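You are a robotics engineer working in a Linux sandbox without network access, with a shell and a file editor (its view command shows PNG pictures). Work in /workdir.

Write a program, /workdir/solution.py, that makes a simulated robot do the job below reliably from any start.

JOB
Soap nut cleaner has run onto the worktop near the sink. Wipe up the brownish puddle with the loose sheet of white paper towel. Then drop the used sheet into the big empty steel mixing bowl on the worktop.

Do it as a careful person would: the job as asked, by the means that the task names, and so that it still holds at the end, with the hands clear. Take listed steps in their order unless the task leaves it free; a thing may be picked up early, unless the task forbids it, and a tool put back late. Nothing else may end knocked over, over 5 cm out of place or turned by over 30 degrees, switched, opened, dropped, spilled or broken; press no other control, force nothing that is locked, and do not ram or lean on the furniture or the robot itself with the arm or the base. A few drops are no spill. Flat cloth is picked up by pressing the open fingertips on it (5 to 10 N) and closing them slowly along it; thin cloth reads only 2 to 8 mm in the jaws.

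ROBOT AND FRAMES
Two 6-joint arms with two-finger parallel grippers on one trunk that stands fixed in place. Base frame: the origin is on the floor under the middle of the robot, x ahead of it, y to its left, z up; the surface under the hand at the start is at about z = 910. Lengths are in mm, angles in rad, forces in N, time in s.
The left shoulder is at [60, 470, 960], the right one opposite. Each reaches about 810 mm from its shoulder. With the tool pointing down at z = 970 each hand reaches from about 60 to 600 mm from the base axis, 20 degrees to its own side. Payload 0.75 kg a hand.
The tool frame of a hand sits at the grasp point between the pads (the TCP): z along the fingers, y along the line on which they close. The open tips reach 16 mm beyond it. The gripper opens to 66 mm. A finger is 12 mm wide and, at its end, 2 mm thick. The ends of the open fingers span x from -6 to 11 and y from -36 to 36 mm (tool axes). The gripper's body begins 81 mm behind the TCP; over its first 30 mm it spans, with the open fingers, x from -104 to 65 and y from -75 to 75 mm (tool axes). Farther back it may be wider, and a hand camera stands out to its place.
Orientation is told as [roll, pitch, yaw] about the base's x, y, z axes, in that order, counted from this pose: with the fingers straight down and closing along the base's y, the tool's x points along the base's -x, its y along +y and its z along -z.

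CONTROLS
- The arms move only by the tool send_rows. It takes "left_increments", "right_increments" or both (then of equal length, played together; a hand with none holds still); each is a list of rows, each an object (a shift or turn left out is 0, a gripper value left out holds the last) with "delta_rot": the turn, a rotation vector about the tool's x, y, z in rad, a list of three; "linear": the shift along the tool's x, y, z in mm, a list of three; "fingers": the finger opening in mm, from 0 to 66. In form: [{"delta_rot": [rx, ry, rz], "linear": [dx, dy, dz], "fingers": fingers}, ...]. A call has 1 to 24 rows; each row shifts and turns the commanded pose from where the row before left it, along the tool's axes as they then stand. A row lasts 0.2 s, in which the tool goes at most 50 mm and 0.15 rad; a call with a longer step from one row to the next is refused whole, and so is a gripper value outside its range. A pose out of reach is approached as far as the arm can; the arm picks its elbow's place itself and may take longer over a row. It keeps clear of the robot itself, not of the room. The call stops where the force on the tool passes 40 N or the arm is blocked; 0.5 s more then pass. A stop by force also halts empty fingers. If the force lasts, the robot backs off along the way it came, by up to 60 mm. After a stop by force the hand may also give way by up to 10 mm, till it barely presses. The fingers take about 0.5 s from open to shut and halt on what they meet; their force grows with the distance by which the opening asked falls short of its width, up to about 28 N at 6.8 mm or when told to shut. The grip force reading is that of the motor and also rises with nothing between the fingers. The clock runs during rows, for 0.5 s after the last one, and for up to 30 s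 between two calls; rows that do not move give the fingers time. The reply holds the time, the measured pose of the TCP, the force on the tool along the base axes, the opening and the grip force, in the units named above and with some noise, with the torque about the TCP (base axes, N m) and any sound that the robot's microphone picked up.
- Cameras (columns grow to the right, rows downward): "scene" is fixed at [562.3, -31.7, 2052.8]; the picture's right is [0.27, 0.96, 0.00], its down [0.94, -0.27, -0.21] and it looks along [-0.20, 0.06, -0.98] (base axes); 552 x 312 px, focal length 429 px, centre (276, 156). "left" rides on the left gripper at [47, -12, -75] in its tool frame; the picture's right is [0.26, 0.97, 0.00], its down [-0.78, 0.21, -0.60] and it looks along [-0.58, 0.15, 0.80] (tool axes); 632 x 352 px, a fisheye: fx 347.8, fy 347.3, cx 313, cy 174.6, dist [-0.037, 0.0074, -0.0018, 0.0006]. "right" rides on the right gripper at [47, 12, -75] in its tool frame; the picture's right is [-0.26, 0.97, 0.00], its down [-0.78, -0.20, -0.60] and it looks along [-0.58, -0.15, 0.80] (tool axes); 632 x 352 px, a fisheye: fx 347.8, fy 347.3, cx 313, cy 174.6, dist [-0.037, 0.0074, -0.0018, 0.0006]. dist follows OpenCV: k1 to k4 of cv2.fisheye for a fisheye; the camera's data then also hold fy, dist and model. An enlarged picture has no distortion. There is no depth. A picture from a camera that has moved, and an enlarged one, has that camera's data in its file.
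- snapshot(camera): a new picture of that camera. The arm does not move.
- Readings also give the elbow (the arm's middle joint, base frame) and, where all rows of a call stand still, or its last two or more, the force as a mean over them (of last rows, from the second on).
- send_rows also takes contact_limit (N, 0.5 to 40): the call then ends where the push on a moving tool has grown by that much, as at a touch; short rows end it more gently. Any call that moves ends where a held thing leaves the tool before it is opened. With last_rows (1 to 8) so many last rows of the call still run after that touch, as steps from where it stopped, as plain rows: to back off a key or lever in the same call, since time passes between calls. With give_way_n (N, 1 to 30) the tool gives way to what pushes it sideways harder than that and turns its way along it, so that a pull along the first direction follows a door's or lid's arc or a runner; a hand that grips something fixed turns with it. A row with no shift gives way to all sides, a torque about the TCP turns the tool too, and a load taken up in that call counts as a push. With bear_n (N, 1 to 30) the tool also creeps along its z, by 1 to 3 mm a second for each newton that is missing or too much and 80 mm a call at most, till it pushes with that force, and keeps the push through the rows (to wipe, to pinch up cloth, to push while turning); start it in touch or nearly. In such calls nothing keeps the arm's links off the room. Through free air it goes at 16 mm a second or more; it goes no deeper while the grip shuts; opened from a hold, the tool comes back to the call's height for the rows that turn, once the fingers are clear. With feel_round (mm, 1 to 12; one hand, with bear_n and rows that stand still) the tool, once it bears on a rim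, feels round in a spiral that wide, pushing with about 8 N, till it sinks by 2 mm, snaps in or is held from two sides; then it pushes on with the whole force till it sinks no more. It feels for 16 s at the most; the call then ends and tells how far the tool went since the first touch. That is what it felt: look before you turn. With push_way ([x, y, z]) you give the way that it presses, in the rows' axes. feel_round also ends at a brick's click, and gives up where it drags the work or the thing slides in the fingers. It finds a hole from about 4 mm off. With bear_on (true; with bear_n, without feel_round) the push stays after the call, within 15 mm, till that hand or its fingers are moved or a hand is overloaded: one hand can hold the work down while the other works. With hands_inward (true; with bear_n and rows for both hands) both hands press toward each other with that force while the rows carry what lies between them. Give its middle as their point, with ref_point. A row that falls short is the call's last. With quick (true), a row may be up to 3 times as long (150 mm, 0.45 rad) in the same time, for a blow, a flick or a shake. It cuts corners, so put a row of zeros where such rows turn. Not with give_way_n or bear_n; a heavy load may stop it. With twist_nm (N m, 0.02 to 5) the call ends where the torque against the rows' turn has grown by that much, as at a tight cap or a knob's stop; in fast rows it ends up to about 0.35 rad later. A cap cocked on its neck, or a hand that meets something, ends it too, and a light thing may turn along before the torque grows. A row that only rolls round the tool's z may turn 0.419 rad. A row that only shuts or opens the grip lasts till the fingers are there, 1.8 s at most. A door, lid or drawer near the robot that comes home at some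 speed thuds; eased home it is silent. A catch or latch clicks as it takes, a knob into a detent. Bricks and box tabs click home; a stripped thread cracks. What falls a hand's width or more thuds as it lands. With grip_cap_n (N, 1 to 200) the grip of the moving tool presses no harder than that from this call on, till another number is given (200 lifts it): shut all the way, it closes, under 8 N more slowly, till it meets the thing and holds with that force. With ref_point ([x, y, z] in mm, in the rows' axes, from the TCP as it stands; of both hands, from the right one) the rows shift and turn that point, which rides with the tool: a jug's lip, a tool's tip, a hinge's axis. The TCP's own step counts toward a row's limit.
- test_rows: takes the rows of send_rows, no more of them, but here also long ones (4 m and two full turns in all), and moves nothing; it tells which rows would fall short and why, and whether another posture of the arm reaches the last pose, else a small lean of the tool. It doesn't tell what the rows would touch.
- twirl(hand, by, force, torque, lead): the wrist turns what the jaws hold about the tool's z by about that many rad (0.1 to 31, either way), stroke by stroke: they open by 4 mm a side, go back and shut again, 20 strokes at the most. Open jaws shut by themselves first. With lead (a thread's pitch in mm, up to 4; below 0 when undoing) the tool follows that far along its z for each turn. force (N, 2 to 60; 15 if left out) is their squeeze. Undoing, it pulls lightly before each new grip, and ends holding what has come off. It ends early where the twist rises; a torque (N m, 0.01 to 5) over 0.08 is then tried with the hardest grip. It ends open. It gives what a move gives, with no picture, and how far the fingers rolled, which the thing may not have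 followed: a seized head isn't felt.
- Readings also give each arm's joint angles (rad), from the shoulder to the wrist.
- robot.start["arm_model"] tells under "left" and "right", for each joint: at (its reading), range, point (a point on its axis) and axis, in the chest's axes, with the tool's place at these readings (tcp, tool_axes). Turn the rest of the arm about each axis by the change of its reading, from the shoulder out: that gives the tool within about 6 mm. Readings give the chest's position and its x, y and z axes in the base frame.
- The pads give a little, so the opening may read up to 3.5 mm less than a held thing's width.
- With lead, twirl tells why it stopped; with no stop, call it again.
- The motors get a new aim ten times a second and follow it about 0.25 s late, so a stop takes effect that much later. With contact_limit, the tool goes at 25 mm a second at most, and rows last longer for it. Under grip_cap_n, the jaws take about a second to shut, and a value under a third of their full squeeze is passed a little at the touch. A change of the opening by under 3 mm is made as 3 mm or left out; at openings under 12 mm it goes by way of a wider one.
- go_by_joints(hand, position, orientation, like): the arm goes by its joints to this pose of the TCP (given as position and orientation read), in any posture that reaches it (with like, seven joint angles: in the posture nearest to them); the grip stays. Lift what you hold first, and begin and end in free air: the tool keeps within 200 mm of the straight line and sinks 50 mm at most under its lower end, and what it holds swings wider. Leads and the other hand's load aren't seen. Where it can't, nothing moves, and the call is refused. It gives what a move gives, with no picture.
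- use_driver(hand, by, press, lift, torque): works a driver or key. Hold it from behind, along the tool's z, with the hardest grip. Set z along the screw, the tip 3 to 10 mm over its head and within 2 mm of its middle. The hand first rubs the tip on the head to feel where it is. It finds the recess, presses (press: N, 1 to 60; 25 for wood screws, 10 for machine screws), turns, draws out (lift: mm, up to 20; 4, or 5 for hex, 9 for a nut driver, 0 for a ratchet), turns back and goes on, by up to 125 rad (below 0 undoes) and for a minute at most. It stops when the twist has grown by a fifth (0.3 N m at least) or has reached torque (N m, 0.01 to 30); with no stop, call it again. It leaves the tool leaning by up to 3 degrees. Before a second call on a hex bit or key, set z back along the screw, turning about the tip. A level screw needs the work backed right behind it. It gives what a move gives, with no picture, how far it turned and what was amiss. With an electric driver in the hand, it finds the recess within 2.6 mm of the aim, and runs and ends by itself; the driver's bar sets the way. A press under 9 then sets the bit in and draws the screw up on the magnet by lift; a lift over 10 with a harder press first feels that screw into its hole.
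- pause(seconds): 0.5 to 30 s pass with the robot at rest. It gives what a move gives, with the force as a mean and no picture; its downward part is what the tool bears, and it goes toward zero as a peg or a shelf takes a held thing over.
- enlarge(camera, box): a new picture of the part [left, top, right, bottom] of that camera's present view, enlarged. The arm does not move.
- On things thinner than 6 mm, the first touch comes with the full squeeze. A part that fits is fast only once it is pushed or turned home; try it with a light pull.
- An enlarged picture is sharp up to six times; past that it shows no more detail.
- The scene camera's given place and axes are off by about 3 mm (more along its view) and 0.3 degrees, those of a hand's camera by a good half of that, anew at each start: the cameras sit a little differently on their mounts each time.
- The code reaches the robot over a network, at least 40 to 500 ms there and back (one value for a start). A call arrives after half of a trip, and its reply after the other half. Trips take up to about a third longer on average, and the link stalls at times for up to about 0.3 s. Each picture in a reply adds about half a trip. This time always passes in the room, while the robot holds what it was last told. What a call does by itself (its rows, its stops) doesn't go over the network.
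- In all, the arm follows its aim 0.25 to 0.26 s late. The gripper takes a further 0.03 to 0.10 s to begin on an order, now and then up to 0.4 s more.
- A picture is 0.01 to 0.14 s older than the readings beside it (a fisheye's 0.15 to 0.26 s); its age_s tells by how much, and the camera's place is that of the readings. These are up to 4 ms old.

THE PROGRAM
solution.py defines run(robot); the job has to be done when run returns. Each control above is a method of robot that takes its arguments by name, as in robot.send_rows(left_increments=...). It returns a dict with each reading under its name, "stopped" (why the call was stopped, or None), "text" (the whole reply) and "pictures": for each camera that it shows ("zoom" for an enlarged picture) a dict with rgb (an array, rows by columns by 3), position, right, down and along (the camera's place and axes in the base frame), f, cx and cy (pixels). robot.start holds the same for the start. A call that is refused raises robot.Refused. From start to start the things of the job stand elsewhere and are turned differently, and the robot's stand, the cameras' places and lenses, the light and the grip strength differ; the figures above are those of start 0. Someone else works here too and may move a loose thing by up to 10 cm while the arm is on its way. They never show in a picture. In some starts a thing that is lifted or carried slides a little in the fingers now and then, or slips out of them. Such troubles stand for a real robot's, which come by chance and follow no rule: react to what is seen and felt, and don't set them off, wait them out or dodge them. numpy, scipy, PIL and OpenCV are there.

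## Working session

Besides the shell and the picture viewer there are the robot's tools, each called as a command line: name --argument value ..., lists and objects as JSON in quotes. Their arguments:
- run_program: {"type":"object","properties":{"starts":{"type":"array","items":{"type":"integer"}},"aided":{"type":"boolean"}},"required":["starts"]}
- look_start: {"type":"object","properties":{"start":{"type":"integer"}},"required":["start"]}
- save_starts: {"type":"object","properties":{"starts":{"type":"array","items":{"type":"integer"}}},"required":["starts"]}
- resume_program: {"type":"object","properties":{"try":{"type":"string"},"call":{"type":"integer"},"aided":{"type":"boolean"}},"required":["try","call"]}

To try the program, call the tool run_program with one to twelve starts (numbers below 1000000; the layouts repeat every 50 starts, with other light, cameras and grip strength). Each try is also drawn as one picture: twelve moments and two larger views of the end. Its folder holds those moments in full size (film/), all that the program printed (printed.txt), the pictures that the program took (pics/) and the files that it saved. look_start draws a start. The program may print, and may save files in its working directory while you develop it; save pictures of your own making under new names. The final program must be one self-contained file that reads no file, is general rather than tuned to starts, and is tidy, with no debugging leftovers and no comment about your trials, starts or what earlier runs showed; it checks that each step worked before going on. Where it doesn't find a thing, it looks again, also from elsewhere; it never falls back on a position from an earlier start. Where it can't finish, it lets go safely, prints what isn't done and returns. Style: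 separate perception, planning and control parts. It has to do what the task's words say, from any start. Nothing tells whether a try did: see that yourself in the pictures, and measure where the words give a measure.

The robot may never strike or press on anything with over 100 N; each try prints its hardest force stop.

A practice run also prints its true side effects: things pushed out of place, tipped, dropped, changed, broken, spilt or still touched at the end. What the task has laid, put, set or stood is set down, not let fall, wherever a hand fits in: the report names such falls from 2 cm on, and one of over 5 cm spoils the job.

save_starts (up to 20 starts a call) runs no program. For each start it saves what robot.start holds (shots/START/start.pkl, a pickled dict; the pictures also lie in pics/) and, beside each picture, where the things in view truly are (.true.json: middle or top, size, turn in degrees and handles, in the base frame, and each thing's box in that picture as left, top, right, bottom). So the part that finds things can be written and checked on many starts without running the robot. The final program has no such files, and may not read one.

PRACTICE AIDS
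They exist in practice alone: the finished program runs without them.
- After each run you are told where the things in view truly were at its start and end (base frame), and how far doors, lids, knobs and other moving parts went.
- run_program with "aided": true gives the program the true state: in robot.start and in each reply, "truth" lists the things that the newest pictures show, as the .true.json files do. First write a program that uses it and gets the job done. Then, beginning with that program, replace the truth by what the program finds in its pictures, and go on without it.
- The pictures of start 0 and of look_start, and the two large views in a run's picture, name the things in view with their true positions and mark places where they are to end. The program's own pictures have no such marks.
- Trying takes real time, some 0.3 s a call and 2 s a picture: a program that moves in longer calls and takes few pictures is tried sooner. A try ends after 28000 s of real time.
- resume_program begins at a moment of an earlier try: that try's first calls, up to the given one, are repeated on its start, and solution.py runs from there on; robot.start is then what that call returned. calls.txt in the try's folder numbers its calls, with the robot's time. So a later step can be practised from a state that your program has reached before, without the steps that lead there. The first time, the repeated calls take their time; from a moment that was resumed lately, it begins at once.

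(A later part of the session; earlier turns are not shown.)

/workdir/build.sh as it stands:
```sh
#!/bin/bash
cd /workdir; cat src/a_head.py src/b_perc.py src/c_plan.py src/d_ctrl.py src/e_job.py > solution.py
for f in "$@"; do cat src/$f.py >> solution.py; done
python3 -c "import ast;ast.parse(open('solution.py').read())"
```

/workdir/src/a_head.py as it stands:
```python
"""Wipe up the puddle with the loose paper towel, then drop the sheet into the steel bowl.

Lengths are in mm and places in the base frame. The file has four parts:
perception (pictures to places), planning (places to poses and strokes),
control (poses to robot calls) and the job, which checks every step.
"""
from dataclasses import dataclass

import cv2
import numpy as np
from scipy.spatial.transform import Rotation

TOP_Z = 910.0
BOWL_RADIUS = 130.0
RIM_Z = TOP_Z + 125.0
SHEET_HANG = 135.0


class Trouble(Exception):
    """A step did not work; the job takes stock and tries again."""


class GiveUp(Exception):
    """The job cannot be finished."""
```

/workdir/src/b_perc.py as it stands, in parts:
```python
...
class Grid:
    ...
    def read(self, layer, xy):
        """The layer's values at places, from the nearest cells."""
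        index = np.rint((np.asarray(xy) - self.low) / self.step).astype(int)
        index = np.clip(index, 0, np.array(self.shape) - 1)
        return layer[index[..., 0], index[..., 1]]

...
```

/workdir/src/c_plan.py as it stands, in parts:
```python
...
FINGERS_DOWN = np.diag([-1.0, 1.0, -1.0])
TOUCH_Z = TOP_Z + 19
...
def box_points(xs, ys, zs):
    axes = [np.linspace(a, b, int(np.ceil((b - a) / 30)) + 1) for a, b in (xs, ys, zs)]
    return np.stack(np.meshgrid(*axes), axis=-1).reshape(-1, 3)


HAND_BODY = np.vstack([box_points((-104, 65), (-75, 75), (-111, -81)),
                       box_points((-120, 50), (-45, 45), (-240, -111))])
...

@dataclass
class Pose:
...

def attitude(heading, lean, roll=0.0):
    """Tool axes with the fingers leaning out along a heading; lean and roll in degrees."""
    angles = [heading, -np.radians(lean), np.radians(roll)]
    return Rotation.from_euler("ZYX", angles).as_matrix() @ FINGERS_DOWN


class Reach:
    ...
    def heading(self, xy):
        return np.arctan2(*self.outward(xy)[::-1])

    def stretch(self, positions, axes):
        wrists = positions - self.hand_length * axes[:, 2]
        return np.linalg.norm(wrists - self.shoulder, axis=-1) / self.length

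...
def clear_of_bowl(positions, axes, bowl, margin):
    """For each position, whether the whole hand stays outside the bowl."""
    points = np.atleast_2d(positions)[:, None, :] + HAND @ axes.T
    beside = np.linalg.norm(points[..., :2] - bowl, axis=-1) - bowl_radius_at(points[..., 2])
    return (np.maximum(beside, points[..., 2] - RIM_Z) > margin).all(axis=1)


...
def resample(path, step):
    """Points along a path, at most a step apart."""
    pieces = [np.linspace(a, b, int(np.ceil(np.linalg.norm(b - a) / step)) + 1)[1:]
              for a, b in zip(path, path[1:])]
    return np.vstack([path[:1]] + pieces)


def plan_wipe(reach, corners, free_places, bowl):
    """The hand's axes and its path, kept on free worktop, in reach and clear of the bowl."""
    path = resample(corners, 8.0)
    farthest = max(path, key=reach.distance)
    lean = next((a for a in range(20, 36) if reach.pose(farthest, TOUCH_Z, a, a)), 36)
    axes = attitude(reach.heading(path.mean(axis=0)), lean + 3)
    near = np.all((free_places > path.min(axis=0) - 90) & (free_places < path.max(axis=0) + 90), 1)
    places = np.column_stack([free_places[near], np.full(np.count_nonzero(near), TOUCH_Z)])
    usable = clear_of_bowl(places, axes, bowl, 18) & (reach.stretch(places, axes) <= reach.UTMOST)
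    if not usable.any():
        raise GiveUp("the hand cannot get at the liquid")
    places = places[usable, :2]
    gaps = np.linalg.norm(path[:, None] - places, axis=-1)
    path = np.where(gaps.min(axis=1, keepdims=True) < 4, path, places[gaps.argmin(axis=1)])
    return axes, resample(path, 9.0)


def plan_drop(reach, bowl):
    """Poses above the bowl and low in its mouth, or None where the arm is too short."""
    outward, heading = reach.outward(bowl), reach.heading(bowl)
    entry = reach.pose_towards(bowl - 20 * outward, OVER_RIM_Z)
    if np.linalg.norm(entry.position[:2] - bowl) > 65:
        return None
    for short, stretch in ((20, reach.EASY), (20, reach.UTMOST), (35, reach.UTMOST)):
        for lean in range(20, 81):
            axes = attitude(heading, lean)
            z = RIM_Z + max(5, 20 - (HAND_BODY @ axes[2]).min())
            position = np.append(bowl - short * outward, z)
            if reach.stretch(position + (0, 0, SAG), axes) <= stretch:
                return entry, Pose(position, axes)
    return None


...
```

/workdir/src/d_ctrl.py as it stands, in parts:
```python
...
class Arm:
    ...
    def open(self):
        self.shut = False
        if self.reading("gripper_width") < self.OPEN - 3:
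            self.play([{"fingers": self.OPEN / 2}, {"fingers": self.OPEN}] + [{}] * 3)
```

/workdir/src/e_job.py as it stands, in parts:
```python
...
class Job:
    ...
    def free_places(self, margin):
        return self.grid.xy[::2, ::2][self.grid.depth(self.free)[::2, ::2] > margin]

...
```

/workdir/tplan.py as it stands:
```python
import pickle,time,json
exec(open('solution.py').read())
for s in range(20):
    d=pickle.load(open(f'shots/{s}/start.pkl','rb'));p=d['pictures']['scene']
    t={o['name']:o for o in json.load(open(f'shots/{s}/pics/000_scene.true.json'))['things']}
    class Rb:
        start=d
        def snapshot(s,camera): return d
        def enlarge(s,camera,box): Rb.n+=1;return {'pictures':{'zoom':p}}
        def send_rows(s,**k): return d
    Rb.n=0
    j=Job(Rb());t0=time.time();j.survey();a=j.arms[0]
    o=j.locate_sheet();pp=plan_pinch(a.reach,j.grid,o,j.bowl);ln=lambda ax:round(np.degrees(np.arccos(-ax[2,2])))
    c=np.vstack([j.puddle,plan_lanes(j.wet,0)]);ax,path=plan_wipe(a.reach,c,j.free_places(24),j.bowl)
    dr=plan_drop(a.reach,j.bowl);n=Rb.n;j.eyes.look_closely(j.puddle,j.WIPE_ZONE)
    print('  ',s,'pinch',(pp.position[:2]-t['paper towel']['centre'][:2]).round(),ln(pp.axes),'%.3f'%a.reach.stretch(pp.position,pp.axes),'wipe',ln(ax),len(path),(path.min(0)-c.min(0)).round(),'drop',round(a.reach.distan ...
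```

View /workdir/view/a.png

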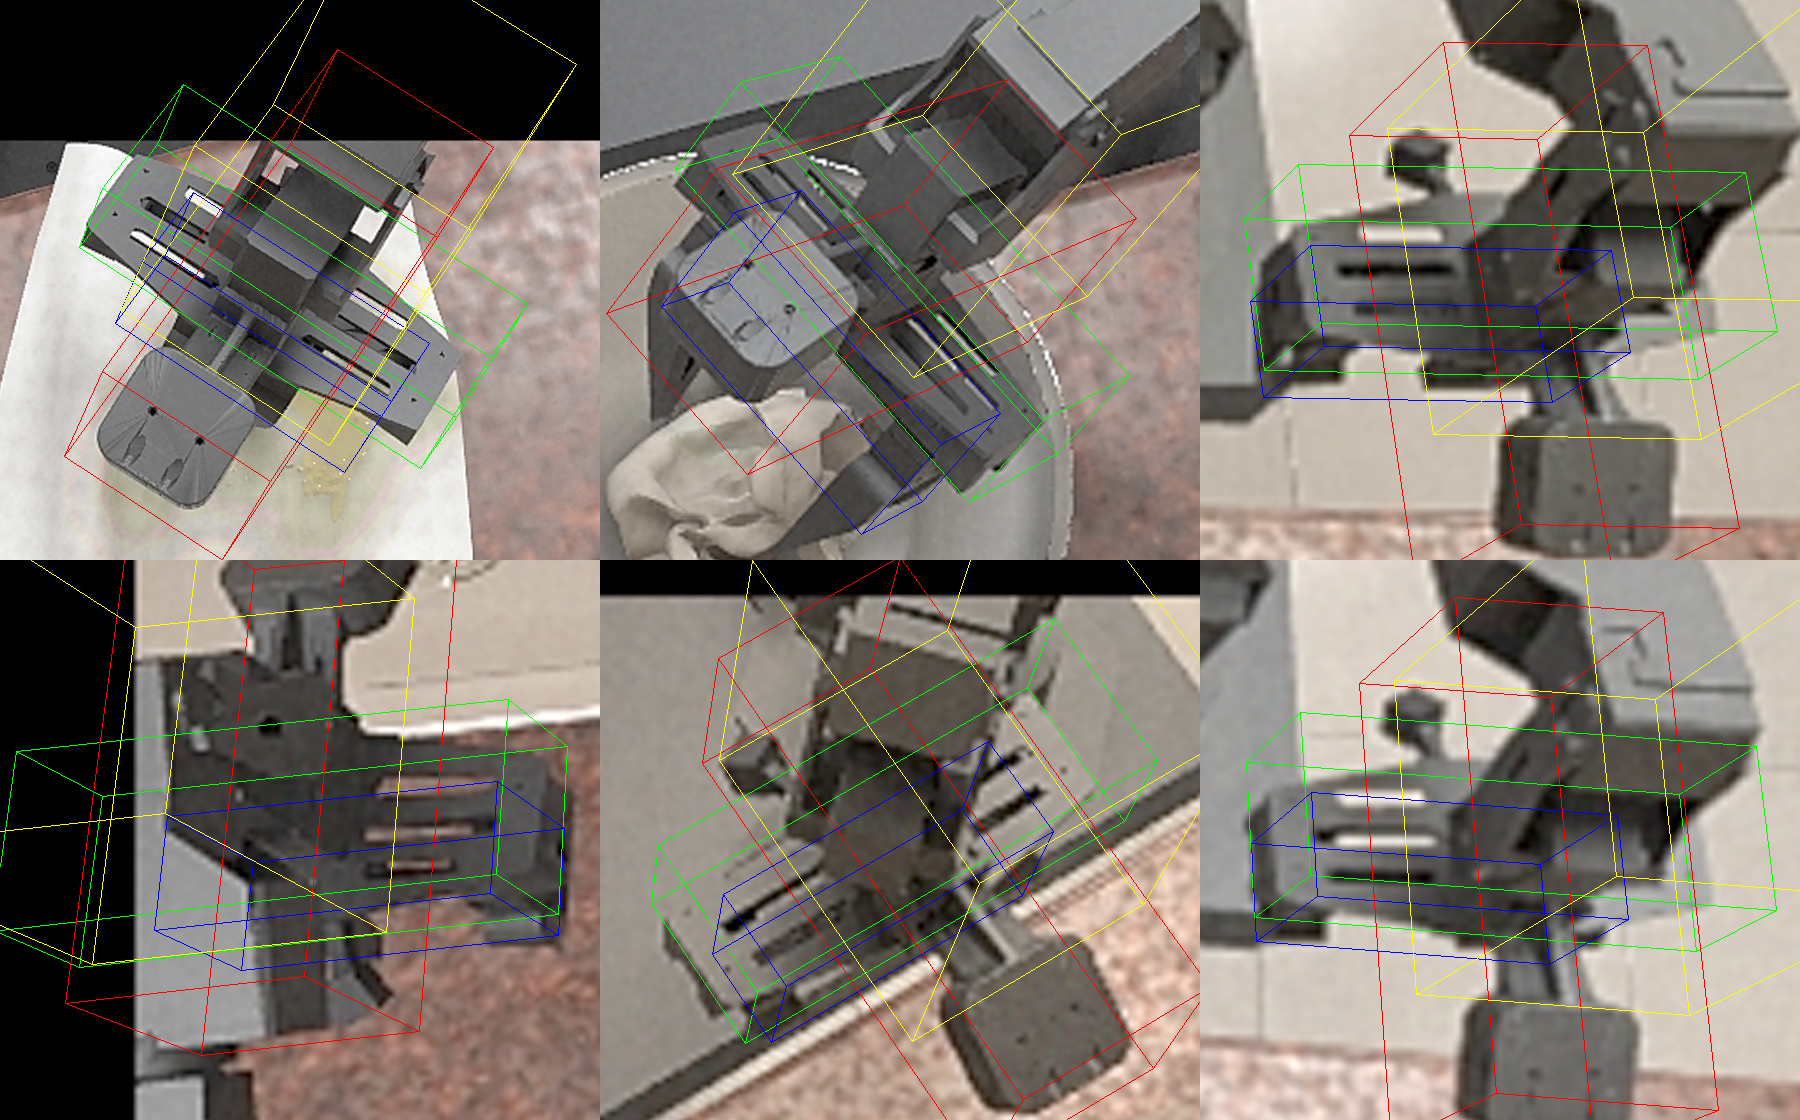

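```bash
cd /workdir/src; python3 - <<'E'
s=open('c_plan.py').read()
a=s.index('HAND_BODY =');b=s.index('@dataclass')
s=s[:a]+'''HAND_BODY = np.vstack([box_points((-30, 30), (-78, 78), (-125, -81)),
                       box_points((-110, 65), (-35, 35), (-150, -81)),
                       box_points((-70, 45), (-45, 45), (-240, -150))])
HAND = np.vstack([HAND_BODY, box_points((-6, 11), (-36, 36), (-30, 16)),
                  box_points((-20, 20), (-65, 65), (-81, -45))])


'''+s[b:]
a=s.index('def plan_wipe');b=s.index('def plan_drop')
s=s[:a]+'''def plan_wipe(reach, corners, free_places, bowl):
    """The hand's axes and its path, kept on free worktop, in reach and clear of the bowl."""
    wish = resample(corners, 8.0)
    near = np.all((free_places > wish.min(axis=0) - 60) & (free_places < wish.max(axis=0) + 60), 1)
    places = np.column_stack([free_places[near], np.full(np.count_nonzero(near), TOUCH_Z)])
    gaps = np.linalg.norm((wish[:, None] - places[:, :2]) * (3, 1), axis=-1)
    by_bowl = np.linalg.norm(places[:, :2] - bowl, axis=1) < BOWL_RADIUS + 140
    plans = []
    for lean, swing in product((22, 28, 34), (0, -20, 20)):
        axes = attitude(reach.heading(wish.mean(axis=0)) + np.radians(swing), lean)
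        usable = reach.stretch(places, axes) <= reach.UTMOST - 0.015
        usable[by_bowl] &= clear_of_bowl(places[by_bowl], axes, bowl, 18)
        if usable.any():
            misses, nearest = gaps[:, usable].min(axis=1), gaps[:, usable].argmin(axis=1)
            path = np.where(misses[:, None] < 7, wish, places[usable][nearest, :2])
            plans.append((misses.mean() + 0.12 * lean + 0.06 * abs(swing), axes, path))
    if not plans:
        raise GiveUp("the hand cannot get at the liquid")
    _, axes, path = min(plans, key=lambda plan: plan[0])
    return axes, resample(path, 10.0)


'''+s[b:]
s=s.replace('''def attitude(heading, lean, roll=0.0):
    """Tool axes with the fingers leaning out along a heading; lean and roll in degrees."""
    angles = [heading, -np.radians(lean), np.radians(roll)]
    return Rotation.from_euler("ZYX", angles).as_matrix() @ FINGERS_DOWN
''','''def attitude(heading, lean):
    """Tool axes with the fingers leaning out along a heading, by so many degrees."""
    return Rotation.from_euler("ZY", [heading, -np.radians(lean)]).as_matrix() @ FINGERS_DOWN
''')
open('c_plan.py','w').write(s)
s=open('a_head.py').read().replace("from dataclasses import dataclass\n","from dataclasses import dataclass\nfrom itertools import product\n");open('a_head.py','w').write(s)
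E
cd ..; ./build.sh; python3 tplan.py | grep -v ^puddle | cut -c1-150 | sed 's/drop.*tiles//'; ./build.sh z_dev
```

```text
   0 pinch [-3. -2.] 27 0.936 wipe 34 92 [0. 4.]  2 4 1.0s
   1 pinch [-3. 12.] 31 0.936 wipe 34 93 [0. 0.]  2 2 0.8s
   2 pinch [-17.   2.] 20 0.926 wipe 34 81 [-1. 35.]  2 2 0.8s
   3 pinch [9. 2.] 20 0.917 wipe 34 94 [0. 0.]  2 4 0.9s
   4 pinch [-11.   0.] 24 0.939 wipe 34 87 [-1. 24.]  2 2 0.9s
   5 pinch [ 5. -2.] 32 0.951 wipe 34 84 [-1. 27.]  2 4 0.9s
   6 pinch [3. 2.] 28 0.937 wipe 34 93 [-3. 18.]  2 4 0.8s
   7 pinch [3. 2.] 28 0.936 wipe 34 73 [-1. 66.]  2 4 0.9s
   8 pinch [-7.  0.] 20 0.930 wipe 34 78 [ 0. 52.]  2 2 0.9s
   9 pinch [3. 2.] 23 0.938 wipe 22 91 [0. 0.]  2 2 0.8s
   10 pinch [9. 2.] 22 0.939 wipe 34 76 [ 0. 59.]  2 2 0.9s
   11 pinch [-1.  6.] 20 0.934 wipe 34 79 [-3. 54.]  2 4 0.9s
   12 pinch [-1.  4.] 20 0.901 wipe 34 83 [-5. 42.]  2 4 0.8s
   13 pinch [5. 2.] 20 0.911 wipe 34 88 [ 0. 24.]  2 2 0.8s
   14 pinch [7. 0.] 20 0.915 wipe 34 92 [0. 0.]  2 2 0.8s
   15 pinch [-3.  2.] 20 0.900 wipe 34 85 [-2. 26.]  2 4 0.7s
   16 pinch [1. 0.] 20 0.907 wipe 34 93 [-3. 16.]  2 2 0.8s
   17 pinch [9. 2.] 32 0.955 wipe 34 76 [ 0. 57.]  2 2 0.7s
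   18 pinch [1. 0.] 32 0.944 wipe 34 78 [-1. 43.]  2 4 0.8s
   19 pinch [-1.  6.] 22 0.936 wipe 22 91 [0. 0.]  2 4 0.7s
```

run_program --starts '[1,2,7,12]'

```text
start 1: the program ran to its end; ended at 116 s after 50 calls; force stops 0; side effects: none; picture: runs/007_start1/film.png
truly, at the start (base frame, mm): paper towel middle [655.0, 184.0, 914.0], its own corners [[535.0, 284.0, 910.0], [547.0, 73.0, 914.0], [772.0, 84.0, 911.0], [759.0, 303.0, 910.0]], 96% lying open; steel mixing bowl middle [381.0, -237.0, 972.0], turned -5.0 degrees; whipping disc middle [547.0, -393.0, 942.0], turned to -0.0 degrees (shut 0.0, open 360.0); blender foot middle [624.0, -393.0, 941.0], turned -90.0 degrees; soap nut middle [591.0, -665.0, 923.0], turned -90.0 degrees; soap nut middle [603.0, -652.0, 923.0], turned -90.0 degrees; soap nut middle [625.0, -650.0, 923.0], turned -90.0 degrees; soap nut middle [611.0, -673.0, 923.0], turned -90.0 degrees; soap nut middle [601.0, -691.0, 922.0], turned -90.0 degrees; soap nut dish middle [630.0, -660.0, 925.0], turned -90.0 degrees
truly, at the end (base frame, mm): paper towel middle [385.0, -238.0, 932.0], its own corners [[328.0, -177.0, 979.0], [322.0, -237.0, 940.0], [389.0, -303.0, 926.0], [468.0, -243.0, 951.0]], 27% lying open; steel mixing bowl middle [381.0, -237.0, 972.0], turned -5.0 degrees; whipping disc middle [547.0, -393.0, 942.0], turned to -0.0 degrees (shut 0.0, open 360.0); blender foot middle [624.0, -393.0, 941.0], turned -90.0 degrees; soap nut middle [591.0, -665.0, 923.0], turned -90.0 degrees; soap nut middle [603.0, -652.0, 923.0], turned -90.0 degrees; soap nut middle [625.0, -650.0, 923.0], turned -90.0 degrees; soap nut middle [611.0, -673.0, 923.0], turned -90.0 degrees; soap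 nut middle [601.0, -691.0, 922.0], turned -90.0 degrees; soap nut dish middle [630.0, -660.0, 925.0], turned -90.0 degrees
truly, parts that move: whipping disc turns from 0 (shut) to 360 (open) degrees: -0 at the start, -0 to -0 on the way, -0 at the end; spray bottle trigger turns from 0 (shut) to 20 (open) degrees: -0 at the start, -0 to -0 on the way, -0 at the end; top drawer slides from 0 (shut) to 635 (open) mm: 0 at the start, 0 to 0 on the way, 0 at the end; second drawer slides from 0 (shut) to 635 (open) mm: 0 at the start, 0 to 0 on the way, 0 at the end
0 
  #15 go_b l n=0 b= t=36.4 p=[657.4, 192.8, 1099.8] F=[-26.3, 13.2, -11.3] w=1.4 g=28.4 
  #16 send l n=11 b= t=39.5 p=[389.9, 55.4, 1087.2] F=[9.9, -12.3, 1.1] w=1.4 g=29.1 
  #18 send l n=9 b= t=42.6 p=[385.0, 59.6, 947.5] F=[0.9, -0.9, 6.9] w=1.4 g=29.0 
  #19 send l n=6 b=5.0 t=44.5 p=[385.3, 59.2, 929.2] F=[1.5, -1.5, 5.8] w=1.4 g=28.9 
  #20 send l n=6 b=5.0 t=46.4 p=[386.2, 57.9, 926.4] F=[1.3, 0.5, 12.1] w=1.4 g=28.8 
  #21 send l n=6 b=5.0 t=48.3 p=[386.1, 58.0, 926.4] F=[0.7, 0.5, 10.2] w=1.4 g=28.8 
  #22 send l n=24 b=5.0 t=53.9 p=[386.2, 58.0, 926.4] F=[1.0, -0.4, 12.3] w=1.4 g=29.2 
  #23 send l n=16 b=5.0 t=57.9 p=[386.2, 58.0, 926.4] F=[-0.4, 0.3, 11.9] w=1.4 g=29.7 
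  #24 send l n=24 b=5.0 t=63.4 p=[360.1, 56.2, 926.4] F=[-3.8, 14.5, 10.3] w=1.4 g=29.7 
  #25 send l n=24 b=5.0 t=68.9 p=[382.5, 18.4, 926.3] F=[7.2, -17.3, 11.4] w=1.4 g=28.6 
  #26 send l n=24 b=5.0 t=74.4 p=[420.9, 124.1, 927.3] F=[-8.7, 12.2, 8.3] w=1.4 g=29.0 
  #27 send l n=20 b=5.0 t=79.2 p=[423.4, -33.6, 926.1] F=[-8.0, 18.5, 8.2] w=1.4 g=29.2 
  #28 send l n=10 b= t=81.8 p=[418.0, -42.9, 1062.1] F=[-0.3, -1.1, -8.8] w=1.4 g=28.5 
  #29 go_b l n=0 b= t=82.8 p=[425.1, -37.4, 1079.6] F=[-3.2, 3.4, -8.8] w=1.4 g=29.2 
  #30 send l n=15 b= t=86.5 p=[389.6, 395.6, 1101.3] F=[12.8, -3.7, 4.7] w=1.4 g=29.2 
after 1 passes, 0 mm2 of liquid are left
  #34 send l n=24 b= t=93.2 p=[371.4, -159.5, 1175.2] F=[-7.6, 19.4, -4.2] w=1.4 g=29.2 
  #35 send l n=2 b= t=94.4 p=[369.8, -209.9, 1174.9] F=[-11.4, 24.2, -5.8] w=1.4 g=28.7 
  #37 send l n=5 b= t=96.7 p=[368.7, -210.0, 1105.9] F=[-9.0, 22.2, -6.1] w=1.4 g=28.7 
  #38 send l n=1 b= t=97.7 p=[369.2, -210.4, 1093.1] F=[-3.1, 9.6, -1.5] w=1.4 g=29.0 
  #39 send l n=5 b= t=100.2 p=[369.0, -210.3, 1092.7] F=[1.0, -1.3, -1.0] w=65.5 g=0.1 
  #40 send l n=5 b= t=102.0 p=[372.5, -217.3, 1146.4] F=[0.4, 2.9, -4.7] w=65.5 g=0.0 
  #41 send l n=19 b= t=106.5 p=[305.3, 469.5, 1152.0] F=[11.2, -0.3, 6.6] w=65.5 g=0.0 
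solution.py:84: RuntimeWarning: overflow encountered in multiply
  return cv2.distanceTransform((~mask).astype(np.uint8), cv2.DIST_L2, 5) * self.step <= by
paper in the bowl: 7442 mm2; outside it: False
done: the worktop is dry and the sheet lies in the steel bowl
  #45 send l n=11 b= t=110.5 p=[327.0, 169.1, 1145.1] F=[-11.7, 13.3, -12.9] w=65.5 g=0.0 
  #46 send l n=3 b= t=111.8 p=[328.7, 164.7, 1044.6] F=[12.5, -14.8, 5.5] w=65.5 g=0.1 
  #47 send l n=11 b= t=115.1 p=[305.4, 469.3, 1150.9] F=[2.7, 0.2, -7.8] w=65.5 g=0.0

start 2: the program ran to its end; ended at 227 s after 104 calls; force stops 0; side effects: none; picture: runs/007_start2/film.png
truly, at the start (base frame, mm): paper towel middle [655.0, 284.0, 914.0], its own corners [[535.0, 384.0, 910.0], [547.0, 173.0, 914.0], [772.0, 184.0, 911.0], [759.0, 403.0, 910.0]], 96% lying open; steel mixing bowl middle [380.0, -85.0, 972.0], turned 173.0 degrees; soap nut middle [591.0, -565.0, 923.0], turned -90.0 degrees; soap nut middle [603.0, -552.0, 923.0], turned -90.0 degrees; soap nut middle [601.0, -591.0, 922.0], turned -90.0 degrees; soap nut middle [611.0, -573.0, 923.0], turned -90.0 degrees; soap nut middle [625.0, -550.0, 923.0], turned -90.0 degrees; soap nut dish middle [630.0, -560.0, 925.0], turned -90.0 degrees; soap nut middle [636.0, -563.0, 923.0], turned -90.0 degrees; soap nut middle [626.0, -598.0, 922.0], turned -90.0 degrees; soap nut middle [641.0, -584.0, 923.0], turned -90.0 degrees; soap nut middle [653.0, -541.0, 923.0], turned -90.0 degrees; blender foot middle [624.0, -293.0, 941.0], turned -90.0 degrees; soap nut middle [676.0, -548.0, 923.0], turned -90.0 degrees
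truly, at the end (base frame, mm): paper towel middle [383.0, -77.0, 930.0], its own corners [[338.0, -14.0, 962.0], [335.0, -48.0, 918.0], [379.0, -159.0, 934.0], [410.0, -97.0, 919.0]], 21% lying open; steel mixing bowl middle [380.0, -85.0, 972.0], turned 173.0 degrees; soap nut middle [591.0, -565.0, 923.0], turned -90.0 degrees; soap nut middle [603.0, -552.0, 923.0], turned -90.0 degrees; soap nut middle [601.0, -591.0, 922.0], turned -90.0 degrees; soap nut middle [611.0, -573.0, 923.0], turned -90.0 degrees; soap nut middle [625.0, -550.0, 923.0], turned -90.0 degrees; soap nut dish middle [630.0, -560.0, 925.0], turned -90.0 degrees; soap nut middle [636.0, -563.0, 923.0], turned -90.0 degrees; soap nut middle [626.0, -598.0, 922.0], turned -90.0 degrees; soap nut middle [641.0, -584.0, 923.0], turned -90.0 degrees; soap nut middle [653.0, -541.0, 923.0], turned -90.0 degrees; blender foot middle [624.0, -293.0, 941.0], turned -90.0 degrees; soap nut middle [676.0, -548.0, 923.0], turned -90.0 degrees
truly, parts that move: spray bottle trigger turns from 0 (shut) to 20 (open) degrees: -0 at the start, -0 to -0 on the way, -0 at the end; top drawer slides from 0 (shut) to 635 (open) mm: 0 at the start, 0 to 0 on the way, 0 at the end; second drawer slides from 0 (shut) to 635 (open) mm: 0 at the start, 0 to 0 on the way, 0 at the end
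, 927.2] F=[-0.6, 3.7, 11.2] w=2.1 g=22.3 
  #67 send l n=10 b= t=158.0 p=[418.4, 95.2, 1079.8] F=[0.2, 0.8, -7.6] w=2.1 g=21.9 
  #68 go_b l n=0 b= t=159.1 p=[419.7, 95.9, 1088.5] F=[-4.1, 0.8, -8.4] w=2.1 g=21.7 
  #69 send l n=13 b= t=162.5 p=[389.3, 484.4, 1099.4] F=[11.5, 0.6, 2.9] w=2.0 g=21.6 
after 1 passes, 175 mm2 of liquid are left
  #73 send l n=11 b= t=167.1 p=[327.0, 191.7, 1102.3] F=[-7.2, 7.8, -5.4] w=2.1 g=21.7 
  #75 send l n=9 b= t=170.4 p=[327.7, 189.2, 948.6] F=[-0.8, -1.4, 6.8] w=2.1 g=21.8 
  #76 send l n=6 b=5.0 t=172.4 p=[327.2, 189.7, 931.9] F=[0.1, 0.3, 6.6] w=2.1 g=21.4 
  #77 send l n=6 b=5.0 t=174.4 p=[328.3, 188.8, 928.9] F=[-0.9, 0.0, 10.7] w=2.1 g=21.8 
  #78 send l n=6 b=5.0 t=176.4 p=[328.2, 188.8, 928.8] F=[0.1, 1.3, 10.8] w=2.1 g=21.9 
  #79 send l n=24 b=5.0 t=182.0 p=[355.7, 195.8, 928.5] F=[5.7, -12.3, 11.3] w=2.1 g=22.1 
  #80 send l n=24 b=5.0 t=187.6 p=[421.3, 126.2, 928.1] F=[4.6, -12.3, 13.0] w=2.1 g=21.4 
  #81 send l n=12 b=5.0 t=190.8 p=[425.0, 221.5, 927.6] F=[8.4, -10.6, 8.2] w=2.1 g=21.7 
  #82 send l n=10 b= t=193.6 p=[426.2, 229.4, 1085.0] F=[3.4, -0.2, -7.7] w=2.1 g=22.4 
  #83 go_b l n=0 b= t=194.6 p=[425.4, 222.5, 1098.2] F=[-4.5, 4.5, -7.7] w=2.1 g=21.9 
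  #84 send l n=9 b= t=197.2 p=[388.3, 481.7, 1099.7] F=[-0.3, -0.4, -7.9] w=2.0 g=21.2 
after 2 passes, 0 mm2 of liquid are left
  #88 send l n=24 b= t=204.3 p=[369.3, -68.2, 1178.6] F=[-9.3, 16.9, -9.8] w=2.1 g=22.0 
  #90 send l n=9 b= t=207.6 p=[367.9, -68.3, 1052.3] F=[-11.8, 19.4, -9.3] w=2.1 g=22.3 
  #91 send l n=1 b= t=208.6 p=[368.3, -69.2, 1046.6] F=[1.7, -3.4, 5.4] w=2.1 g=22.0 
  #92 send l n=1 b= t=209.5 p=[368.2, -69.1, 1039.2] F=[3.5, -5.7, 5.5] w=2.1 g=22.2 
  #93 send l n=5 b= t=211.7 p=[368.3, -69.0, 1038.7] F=[-3.5, 5.1, -0.3] w=66.0 g=0.0 
  #94 send l n=8 b= t=214.1 p=[372.6, -75.6, 1153.5] F=[1.5, -3.0, -5.3] w=66.0 g=0.0 
  #95 send l n=16 b= t=218.1 p=[305.7, 467.4, 1156.1] F=[8.2, -1.8, 6.7] w=66.0 g=0.1 
solution.py:84: RuntimeWarning: overflow encountered in multiply
  return cv2.distanceTransform((~mask).astype(np.uint8), cv2.DIST_L2, 5) * self.step <= by
paper in the bowl: 12125 mm2; outside it: False
done: the worktop is dry and the sheet lies in the steel bowl
  #99 send l n=8 b= t=222.0 p=[327.3, 257.7, 1146.1] F=[-10.1, 8.7, -11.8] w=66.0 g=0.1 
  #100 send l n=3 b= t=223.3 p=[328.2, 254.8, 1052.2] F=[12.5, -8.7, 4.4] w=66.0 g=0.0 
  #101 send l n=8 b= t=226.1 p=[301.7, 468.5, 1150.2] F=[2.1, 0.2, -7.1] w=66.0 g=0.0

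start 7: the program ran to its end; ended at 140 s after 69 calls; force stops 0; side effects: none; picture: runs/007_start7/film.png
truly, at the start (base frame, mm): paper towel middle [605.0, 134.0, 914.0], its own corners [[485.0, 234.0, 910.0], [497.0, 23.0, 914.0], [722.0, 34.0, 911.0], [709.0, 253.0, 910.0]], 96% lying open; steel mixing bowl middle [326.0, -203.0, 972.0], turned 175.0 degrees; whipping disc middle [497.0, -443.0, 942.0], turned to -0.0 degrees (shut 0.0, open 360.0); blender foot middle [574.0, -443.0, 941.0], turned -90.0 degrees; soap nut middle [541.0, -715.0, 923.0], turned -90.0 degrees; soap nut middle [575.0, -700.0, 923.0], turned -90.0 degrees; soap nut dish middle [580.0, -710.0, 925.0], turned -90.0 degrees; soap nut middle [603.0, -691.0, 923.0], turned -90.0 degrees
truly, at the end (base frame, mm): paper towel middle [334.0, -194.0, 929.0], its own corners [[274.0, -187.0, 930.0], [351.0, -173.0, 920.0], [303.0, -263.0, 924.0], [389.0, -184.0, 929.0]], 22% lying open; steel mixing bowl middle [326.0, -203.0, 972.0], turned 175.0 degrees; whipping disc middle [497.0, -443.0, 942.0], turned to -0.0 degrees (shut 0.0, open 360.0); blender foot middle [574.0, -443.0, 941.0], turned -90.0 degrees; soap nut middle [575.0, -700.0, 923.0], turned -90.0 degrees; soap nut dish middle [580.0, -710.0, 925.0], turned -90.0 degrees; soap nut middle [603.0, -691.0, 923.0], turned -90.0 degrees
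truly, parts that move: whipping disc turns from 0 (shut) to 360 (open) degrees: -0 at the start, -0 to -0 on the way, -0 at the end; spray bottle trigger turns from 0 (shut) to 20 (open) degrees: -0 at the start, -0 to -0 on the way, -0 at the end; top drawer slides from 0 (shut) to 635 (open) mm: 0 at the start, 0 to 0 on the way, 0 at the end; second drawer slides from 0 (shut) to 635 (open) mm: 0 at the start, 0 to 0 on the way, 0 at the end
.1, 927.2] F=[7.6, -13.5, 10.1] w=2.0 g=12.6 
  #26 send l n=24 b=5.0 t=68.2 p=[379.1, -22.8, 927.3] F=[-4.3, 8.4, 10.4] w=2.0 g=12.7 
  #27 send l n=10 b= t=70.9 p=[375.7, -26.3, 1078.1] F=[-3.6, 7.5, -8.0] w=2.0 g=12.4 
  #28 go_b l n=0 b= t=71.9 p=[378.8, -23.8, 1096.9] F=[-10.1, 15.2, -9.8] w=2.0 g=13.0 
  #29 send l n=13 b= t=75.3 p=[343.3, 334.9, 1103.4] F=[10.5, -6.3, 4.9] w=2.0 g=12.8 
after 1 passes, 228 mm2 of liquid are left
  #35 send l n=10 b= t=80.4 p=[274.0, 79.9, 1103.0] F=[-5.4, 11.1, -5.1] w=2.0 g=13.0 
  #37 send l n=9 b= t=83.5 p=[274.0, 76.4, 948.6] F=[1.4, -0.6, 7.0] w=2.0 g=13.0 
  #38 send l n=6 b=5.0 t=85.5 p=[274.0, 76.7, 935.0] F=[1.0, -1.7, 6.4] w=2.0 g=13.0 
  #39 send l n=6 b=5.0 t=87.4 p=[274.1, 75.7, 930.0] F=[1.2, 0.1, 10.4] w=2.0 g=12.7 
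  #40 send l n=6 b=5.0 t=89.4 p=[274.1, 75.7, 929.9] F=[-0.1, 0.8, 10.3] w=2.0 g=12.5 
  #41 send l n=24 b=5.0 t=94.9 p=[304.6, 31.3, 929.4] F=[5.1, -14.8, 11.7] w=2.0 g=13.2 
  #42 send l n=23 b=5.0 t=100.3 p=[355.6, -13.7, 929.3] F=[-3.4, 9.1, 10.8] w=2.0 g=13.0 
  #43 send l n=10 b= t=103.0 p=[353.0, -15.9, 1076.0] F=[-1.3, 3.6, -7.9] w=2.0 g=13.4 
  #44 go_b l n=0 b= t=104.0 p=[355.2, -15.7, 1093.7] F=[-8.2, 10.2, -8.8] w=2.0 g=13.3 
  #45 send l n=12 b= t=107.2 p=[343.3, 335.7, 1102.5] F=[8.4, -6.3, 5.0] w=2.0 g=12.9 
after 2 passes, 0 mm2 of liquid are left
  #51 send l n=23 b= t=114.7 p=[318.1, -183.4, 1175.5] F=[-8.2, 20.5, -5.9] w=2.0 g=12.4 
  #53 send l n=6 b= t=117.2 p=[316.9, -183.3, 1090.9] F=[-8.3, 23.2, -6.9] w=2.0 g=13.1 
  #54 send l n=1 b= t=118.2 p=[317.3, -183.5, 1086.4] F=[2.0, -4.6, 6.3] w=2.0 g=12.4 
  #55 send l n=1 b= t=119.1 p=[317.7, -183.8, 1082.3] F=[1.5, -3.8, 5.7] w=2.0 g=12.8 
  #56 send l n=5 b= t=121.7 p=[317.0, -183.6, 1081.5] F=[-0.4, -0.9, 0.0] w=66.0 g=0.0 
  #57 send l n=6 b= t=124.1 p=[320.1, -192.3, 1149.5] F=[2.9, -9.3, -3.0] w=66.0 g=0.2 
  #58 send l n=18 b= t=128.5 p=[301.2, 468.1, 1158.0] F=[2.0, -0.4, 2.5] w=66.0 g=0.1 
solution.py:84: RuntimeWarning: overflow encountered in multiply
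  return cv2.distanceTransform((~mask).astype(np.uint8), cv2.DIST_L2, 5) * self.step <= by
paper in the bowl: 5566 mm2; outside it: False
done: the worktop is dry and the sheet lies in the steel bowl
  #62 send l n=13 b= t=133.3 p=[281.8, 109.6, 1144.7] F=[-9.4, 14.9, -13.3] w=66.0 g=0.1 
  #63 send l n=3 b= t=134.6 p=[283.1, 105.8, 1045.6] F=[10.1, -15.6, 6.4] w=66.0 g=0.0 
  #64 send l n=13 b= t=138.3 p=[301.6, 467.5, 1154.2] F=[-1.2, -1.7, -8.4] w=66.0 g=0.1

start 12: the program ran to its end; ended at 146 s after 81 calls; force stops 0; side effects: none; picture: runs/007_start12/film.png
truly, at the start (base frame, mm): paper towel middle [605.0, 234.0, 914.0], its own corners [[485.0, 334.0, 910.0], [497.0, 123.0, 914.0], [722.0, 134.0, 911.0], [709.0, 353.0, 910.0]], 96% lying open; steel mixing bowl middle [345.0, -124.0, 972.0], turned -1.0 degrees; whipping disc middle [497.0, -343.0, 942.0], turned to -0.0 degrees (shut 0.0, open 360.0); soap nut middle [541.0, -615.0, 923.0], turned -90.0 degrees; soap nut middle [553.0, -602.0, 923.0], turned -90.0 degrees; blender foot middle [574.0, -343.0, 941.0], turned -90.0 degrees; soap nut middle [561.0, -623.0, 923.0], turned -90.0 degrees; soap nut middle [575.0, -600.0, 923.0], turned -90.0 degrees; soap nut middle [551.0, -641.0, 922.0], turned -90.0 degrees; soap nut dish middle [580.0, -610.0, 925.0], turned -90.0 degrees; soap nut middle [586.0, -613.0, 923.0], turned -90.0 degrees; soap nut middle [603.0, -591.0, 923.0], turned -90.0 degrees; soap nut middle [576.0, -648.0, 922.0], turned -90.0 degrees; soap nut middle [591.0, -634.0, 923.0], turned -90.0 degrees; soap nut middle [626.0, -598.0, 923.0], turned -90.0 degrees
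truly, at the end (base frame, mm): paper towel middle [348.0, -126.0, 934.0], its own corners [[353.0, -72.0, 924.0], [298.0, -119.0, 929.0], [329.0, -182.0, 940.0], [394.0, -153.0, 918.0]], 23% lying open; steel mixing bowl middle [345.0, -124.0, 972.0], turned -1.0 degrees; whipping disc middle [497.0, -343.0, 942.0], turned to -0.0 degrees (shut 0.0, open 360.0); soap nut middle [541.0, -615.0, 923.0], turned -90.0 degrees; soap nut middle [553.0, -602.0, 923.0], turned -90.0 degrees; blender foot middle [574.0, -343.0, 941.0], turned -90.0 degrees; soap nut middle [561.0, -623.0, 923.0], turned -90.0 degrees; soap nut middle [575.0, -600.0, 923.0], turned -90.0 degrees; soap nut middle [551.0, -641.0, 922.0], turned -90.0 degrees; soap nut dish middle [580.0, -610.0, 925.0], turned -90.0 degrees; soap nut middle [586.0, -613.0, 923.0], turned -90.0 degrees; soap nut middle [603.0, -591.0, 923.0], turned -90.0 degrees; soap nut middle [576.0, -648.0, 922.0], turned -90.0 degrees; soap nut middle [591.0, -634.0, 923.0], turned -90.0 degrees; soap nut middle [626.0, -598.0, 923.0], turned -90.0 degrees
truly, parts that move: whipping disc turns from 0 (shut) to 360 (open) degrees: -0 at the start, -0 to -0 on the way, -0 at the end; spray bottle trigger turns from 0 (shut) to 20 (open) degrees: -0 at the start, -0 to -0 on the way, -0 at the end; top drawer slides from 0 (shut) to 635 (open) mm: 0 at the start, 0 to 0 on the way, 0 at the end
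.6, 8.4] w=2.1 g=29.9 
  #36 send l n=24 b=5.0 t=71.9 p=[341.2, 94.6, 931.6] F=[-1.5, 3.2, 9.2] w=2.1 g=30.1 
  #37 send l n=16 b=5.0 t=75.7 p=[341.2, 94.7, 931.5] F=[0.9, -0.7, 10.2] w=2.1 g=29.3 
  #38 send l n=24 b=5.0 t=81.0 p=[312.0, 98.3, 931.1] F=[-5.0, 12.7, 9.5] w=2.1 g=30.4 
  #39 send l n=24 b=5.0 t=86.4 p=[338.2, 99.0, 931.6] F=[7.3, -13.0, 10.5] w=2.1 g=30.2 
  #40 send l n=24 b=5.0 t=91.8 p=[371.6, 126.4, 931.6] F=[-6.3, 11.8, 9.8] w=2.1 g=30.4 
  #41 send l n=9 b=5.0 t=94.2 p=[372.6, 60.1, 931.4] F=[-5.3, 12.6, 7.7] w=2.1 g=29.7 
  #42 send l n=9 b= t=96.5 p=[369.5, 55.4, 1079.3] F=[1.7, -1.5, -6.9] w=2.1 g=30.0 
  #43 go_b l n=0 b= t=97.3 p=[373.1, 56.7, 1087.6] F=[-2.7, 2.0, -6.4] w=2.1 g=29.8 
  #44 send l n=13 b= t=100.5 p=[345.8, 432.9, 1103.1] F=[12.1, -2.4, 6.0] w=2.1 g=30.1 
after 1 passes, 12 mm2 of liquid are left
  #50 send l n=9 b= t=103.7 p=[360.9, 170.2, 1101.8] F=[-9.3, 8.5, -6.4] w=2.1 g=30.3 
  #52 send l n=9 b= t=106.4 p=[363.6, 166.6, 947.2] F=[-0.2, -1.0, 6.3] w=2.1 g=30.2 
  #53 send l n=6 b=5.0 t=108.2 p=[363.9, 167.0, 930.2] F=[0.6, -1.0, 7.1] w=2.1 g=29.5 
  #54 send l n=6 b=5.0 t=110.0 p=[364.4, 166.6, 929.6] F=[-0.7, -2.0, 10.8] w=2.1 g=29.8 
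  #55 send l n=20 b=5.0 t=114.5 p=[364.5, 159.2, 929.5] F=[8.2, -14.3, 10.7] w=2.1 g=30.1 
  #56 send l n=10 b= t=117.1 p=[366.7, 164.5, 1091.0] F=[-1.7, 3.5, -8.4] w=2.1 g=30.1 
  #57 go_b l n=0 b= t=117.9 p=[364.8, 160.1, 1099.2] F=[-3.7, 6.0, -6.0] w=2.1 g=30.3 
  #58 send l n=10 b= t=120.5 p=[343.7, 435.3, 1104.1] F=[10.6, -2.8, 4.9] w=2.1 g=30.1 
after 2 passes, 0 mm2 of liquid are left
  #64 send l n=23 b= t=126.5 p=[340.9, -104.9, 1176.1] F=[-9.0, 18.2, -8.6] w=2.1 g=29.8 
  #66 send l n=9 b= t=129.2 p=[339.5, -107.3, 1051.6] F=[-11.9, 21.4, -8.0] w=2.1 g=30.2 
  #67 send l n=1 b= t=129.9 p=[339.6, -107.2, 1041.0] F=[4.4, -8.5, 5.6] w=2.1 g=29.9 
  #68 send l n=5 b= t=132.3 p=[339.6, -107.2, 1040.5] F=[0.0, 0.7, 0.8] w=66.1 g=0.0 
  #69 send l n=7 b= t=134.3 p=[343.4, -113.1, 1151.5] F=[3.5, -5.0, -3.6] w=66.1 g=0.1 
  #70 send l n=17 b= t=138.3 p=[299.6, 465.3, 1155.6] F=[4.9, -0.4, 5.7] w=66.1 g=0.0 
paper in the bowl: 9079 mm2; outside it: False
done: the worktop is dry and the sheet lies in the steel bowl
  #74 send l n=9 b= t=141.3 p=[281.1, 207.5, 1145.1] F=[-8.2, 10.2, -11.1] w=66.1 g=0.0 
  #75 send l n=3 b= t=142.4 p=[282.6, 204.2, 1049.0] F=[10.5, -12.5, 5.1] w=66.1 g=0.1 
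  #76 send l n=10 b= t=145.1 p=[303.2, 469.9, 1151.8] F=[-0.9, -0.4, -7.0] w=66.1 g=0.1
```

```bash
cd /workdir; ls runs; for s in 1 2; do echo == $s; head -62 runs/007_start$s/printed.txt | cut -c1-260 | sed 's/send l //' | awk '/after 1 passes/{exit} {print}' | head -$((s==1?18:48)); done; for s in 7 12; do echo == $s;  grep -v '^  #' runs/007_start$s/printed.txt; done
```

```text
002_start0
003_start0
004_start0
005_start0
006_start0
007_start1
007_start12
007_start2
007_start7
== 1
puddle at [386.  58.], bowl at [ 376. -228.]
pinching the sheet at [652. 196.] with the left hand
  #6 n=15 b= t=5.9 p=[651.1, 198.6, 1106.4] F=[-22.4, 10.4, -9.5] w=65.9 g=0.1 
  #8 n=9 b= t=8.9 p=[653.7, 196.3, 951.0] F=[3.3, -1.1, 7.0] w=65.9 g=0.1 
  #10 n=6 b=7.0 t=11.1 p=[653.4, 196.3, 932.6] F=[3.5, -0.2, 6.3] w=65.9 g=0.0 
  #11 n=6 b=7.0 t=13.0 p=[655.5, 195.3, 927.9] F=[3.2, -1.0, 10.4] w=65.9 g=0.0 
  #12 n=6 b=7.0 t=14.9 p=[655.8, 195.1, 927.9] F=[-1.1, 1.1, 9.0] w=65.9 g=0.1 
  #13 n=19 b=7.0 t=32.6 p=[656.5, 192.3, 927.2] F=[-6.3, 2.5, 9.9] w=1.4 g=29.1 
  #14 n=10 b= t=35.3 p=[657.1, 193.0, 1061.2] F=[1.9, -0.7, -7.2] w=1.4 g=29.0 
  #15 go_b l n=0 b= t=36.4 p=[657.4, 192.8, 1099.8] F=[-26.3, 13.2, -11.3] w=1.4 g=28.4 
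  #16 n=11 b= t=39.5 p=[389.9, 55.4, 1087.2] F=[9.9, -12.3, 1.1] w=1.4 g=29.1 
  #18 n=9 b= t=42.6 p=[385.0, 59.6, 947.5] F=[0.9, -0.9, 6.9] w=1.4 g=29.0 
  #19 n=6 b=5.0 t=44.5 p=[385.3, 59.2, 929.2] F=[1.5, -1.5, 5.8] w=1.4 g=28.9 
  #20 n=6 b=5.0 t=46.4 p=[386.2, 57.9, 926.4] F=[1.3, 0.5, 12.1] w=1.4 g=28.8 
  #21 n=6 b=5.0 t=48.3 p=[386.1, 58.0, 926.4] F=[0.7, 0.5, 10.2] w=1.4 g=28.8 
  #22 n=24 b=5.0 t=53.9 p=[386.2, 58.0, 926.4] F=[1.0, -0.4, 12.3] w=1.4 g=29.2 
  #23 n=16 b=5.0 t=57.9 p=[386.2, 58.0, 926.4] F=[-0.4, 0.3, 11.9] w=1.4 g=29.7 
  #24 n=24 b=5.0 t=63.4 p=[360.1, 56.2, 926.4] F=[-3.8, 14.5, 10.3] w=1.4 g=29.7 
== 2
puddle at [387. 145.], bowl at [378. -86.]
pinching the sheet at [638. 286.] with the left hand
  #6 n=13 b= t=6.2 p=[635.1, 288.1, 1107.8] F=[-18.8, 6.9, -7.9] w=66.0 g=0.1 
  #8 n=9 b= t=9.4 p=[638.2, 287.2, 948.1] F=[-22.3, 6.5, -4.1] w=66.0 g=0.0 
  #10 n=6 b=7.0 t=11.9 p=[639.0, 287.0, 933.4] F=[2.8, -1.4, 5.4] w=66.0 g=0.0 
  #11 n=6 b=7.0 t=13.8 p=[642.3, 286.3, 929.8] F=[15.2, -4.5, 14.0] w=65.8 g=0.1 
  #12 n=6 b=7.0 t=15.9 p=[642.4, 286.2, 929.7] F=[14.2, -4.7, 14.5] w=65.8 g=0.1 
  #13 n=19 b=7.0 t=21.5 p=[644.3, 288.1, 928.2] F=[13.0, -3.2, 15.3] w=0.0 g=23.3 
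trouble: the pinch caught nothing
  #14 n=5 b= t=23.6 p=[641.5, 279.0, 929.7] F=[11.9, -6.5, 14.8] w=65.4 g=0.2 
  #15 n=10 b= t=26.4 p=[641.1, 283.6, 1065.2] F=[2.8, -1.7, -4.8] w=66.0 g=0.1 
  #16 go_b l n=0 b= t=27.5 p=[642.3, 280.7, 1097.3] F=[-16.5, 6.0, -9.0] w=66.0 g=0.0 
  #17 n=14 b= t=31.1 p=[305.7, 468.3, 1154.6] F=[11.3, -1.4, 6.9] w=66.0 g=0.0 
pinching the sheet at [638. 282.] with the left hand
  #20 n=14 b= t=35.9 p=[636.8, 284.2, 1099.6] F=[-19.1, 5.8, -7.9] w=66.0 g=0.0 
  #22 n=9 b= t=39.1 p=[636.2, 283.0, 941.0] F=[-20.8, 7.2, -3.5] w=66.0 g=0.0 
  #24 n=6 b=9.0 t=41.6 p=[639.7, 282.2, 929.6] F=[16.5, -4.7, 14.5] w=65.9 g=0.0 
  #25 n=6 b=9.0 t=43.6 p=[639.6, 282.2, 929.6] F=[15.2, -5.5, 13.8] w=65.9 g=0.1 
  #26 n=19 b=9.0 t=56.0 p=[641.2, 282.1, 928.0] F=[10.0, -1.8, 18.5] w=0.0 g=24.2 
trouble: the pinch caught nothing
  #27 n=5 b= t=58.1 p=[639.5, 273.2, 930.2] F=[5.8, -5.7, 16.2] w=65.3 g=0.0 
  #28 n=9 b= t=60.7 p=[641.7, 278.5, 1060.2] F=[3.1, -1.2, -6.9] w=66.0 g=0.1 
  #29 go_b l n=0 b= t=61.8 p=[641.6, 274.6, 1091.4] F=[-11.4, 5.3, -9.3] w=66.0 g=0.0 
  #30 n=14 b= t=65.4 p=[306.0, 467.3, 1154.6] F=[10.8, -1.3, 6.0] w=66.0 g=0.1 
pinching the sheet at [638. 282.] with the left hand
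  #33 n=14 b= t=70.1 p=[634.6, 285.0, 1099.4] F=[-17.6, 6.6, -7.1] w=66.0 g=0.0 
  #35 n=9 b= t=73.4 p=[634.8, 282.2, 939.7] F=[-23.9, 5.6, -4.2] w=66.0 g=0.0 
  #37 n=6 b=10.0 t=75.8 p=[638.7, 281.4, 931.2] F=[13.4, -4.4, 14.5] w=65.7 g=0.1 
  #38 n=6 b=10.0 t=77.8 p=[638.6, 281.4, 931.2] F=[11.5, -4.1, 15.0] w=65.7 g=0.0 
  #39 n=19 b=10.0 t=82.4 p=[641.4, 286.3, 927.6] F=[4.7, 0.9, 15.6] w=0.0 g=23.6 
trouble: the pinch caught nothing
  #40 n=5 b= t=84.6 p=[638.2, 274.2, 931.3] F=[0.5, -1.7, 16.6] w=65.1 g=0.0 
  #41 n=9 b= t=87.1 p=[639.4, 281.0, 1059.6] F=[2.9, 0.3, -6.3] w=66.0 g=0.1 
  #42 go_b l n=0 b= t=88.2 p=[639.7, 275.5, 1093.3] F=[-14.2, 5.4, -8.6] w=66.0 g=0.0 
  #43 n=14 b= t=91.8 p=[306.2, 467.9, 1153.0] F=[11.8, -1.5, 7.6] w=66.0 g=0.1 
pinching the sheet at [638. 282.] with the left hand
  #46 n=14 b= t=96.6 p=[634.9, 286.2, 1098.9] F=[-18.5, 6.7, -7.9] w=66.0 g=0.1 
  #48 n=9 b= t=100.0 p=[635.8, 284.4, 939.7] F=[-22.2, 9.2, -5.5] w=66.0 g=0.0 
  #50 n=6 b=10.0 t=102.4 p=[639.4, 282.5, 928.6] F=[15.1, -4.3, 15.9] w=65.9 g=0.0 
  #51 n=6 b=10.0 t=104.4 p=[639.3, 282.5, 928.7] F=[13.5, -4.5, 15.0] w=65.9 g=0.0 
  #52 n=19 b=10.0 t=110.6 p=[640.1, 280.3, 928.5] F=[-4.6, 1.8, 11.7] w=2.1 g=21.8 
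  #53 n=10 b= t=113.3 p=[640.1, 280.3, 1065.2] F=[9.5, -4.0, -1.4] w=2.1 g=22.7 
  #54 go_b l n=0 b= t=114.4 p=[641.7, 279.8, 1090.1] F=[-11.4, 4.3, -7.6] w=2.1 g=22.2 
  #55 n=10 b= t=117.4 p=[391.5, 143.6, 1093.2] F=[12.6, -11.1, 3.2] w=2.1 g=22.1 
  #57 n=9 b= t=120.6 p=[385.1, 146.0, 948.3] F=[0.3, -1.7, 6.0] w=2.1 g=21.8 
  #58 n=6 b=5.0 t=122.6 p=[385.5, 145.9, 937.9] F=[1.5, -1.7, 6.6] w=2.1 g=21.8 
  #59 n=6 b=5.0 t=124.5 p=[385.2, 145.9, 927.5] F=[-0.4, 0.0, 6.5] w=2.1 g=21.6 
  #60 n=6 b=5.0 t=126.5 p=[386.2, 145.3, 927.0] F=[0.3, 0.4, 11.0] w=2.1 g=22.0 
== 7
puddle at [340.  -2.], bowl at [ 324. -202.]
pinching the sheet at [608. 136.] with the left hand
after 1 passes, 228 mm2 of liquid are left
after 2 passes, 0 mm2 of liquid are left
solution.py:84: RuntimeWarning: overflow encountered in multiply
  return cv2.distanceTransform((~mask).astype(np.uint8), cv2.DIST_L2, 5) * self.step <= by
paper in the bowl: 5566 mm2; outside it: False
done: the worktop is dry and the sheet lies in the steel bowl
== 12
puddle at [341.  95.], bowl at [ 348. -126.]
pinching the sheet at [604. 238.] with the left hand
trouble: the pinch caught nothing
pinching the sheet at [616. 244.] with the left hand
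after 1 passes, 12 mm2 of liquid are left
after 2 passes, 0 mm2 of liquid are left
paper in the bowl: 9079 mm2; outside it: False
done: the worktop is dry and the sheet lies in the steel bowl
```

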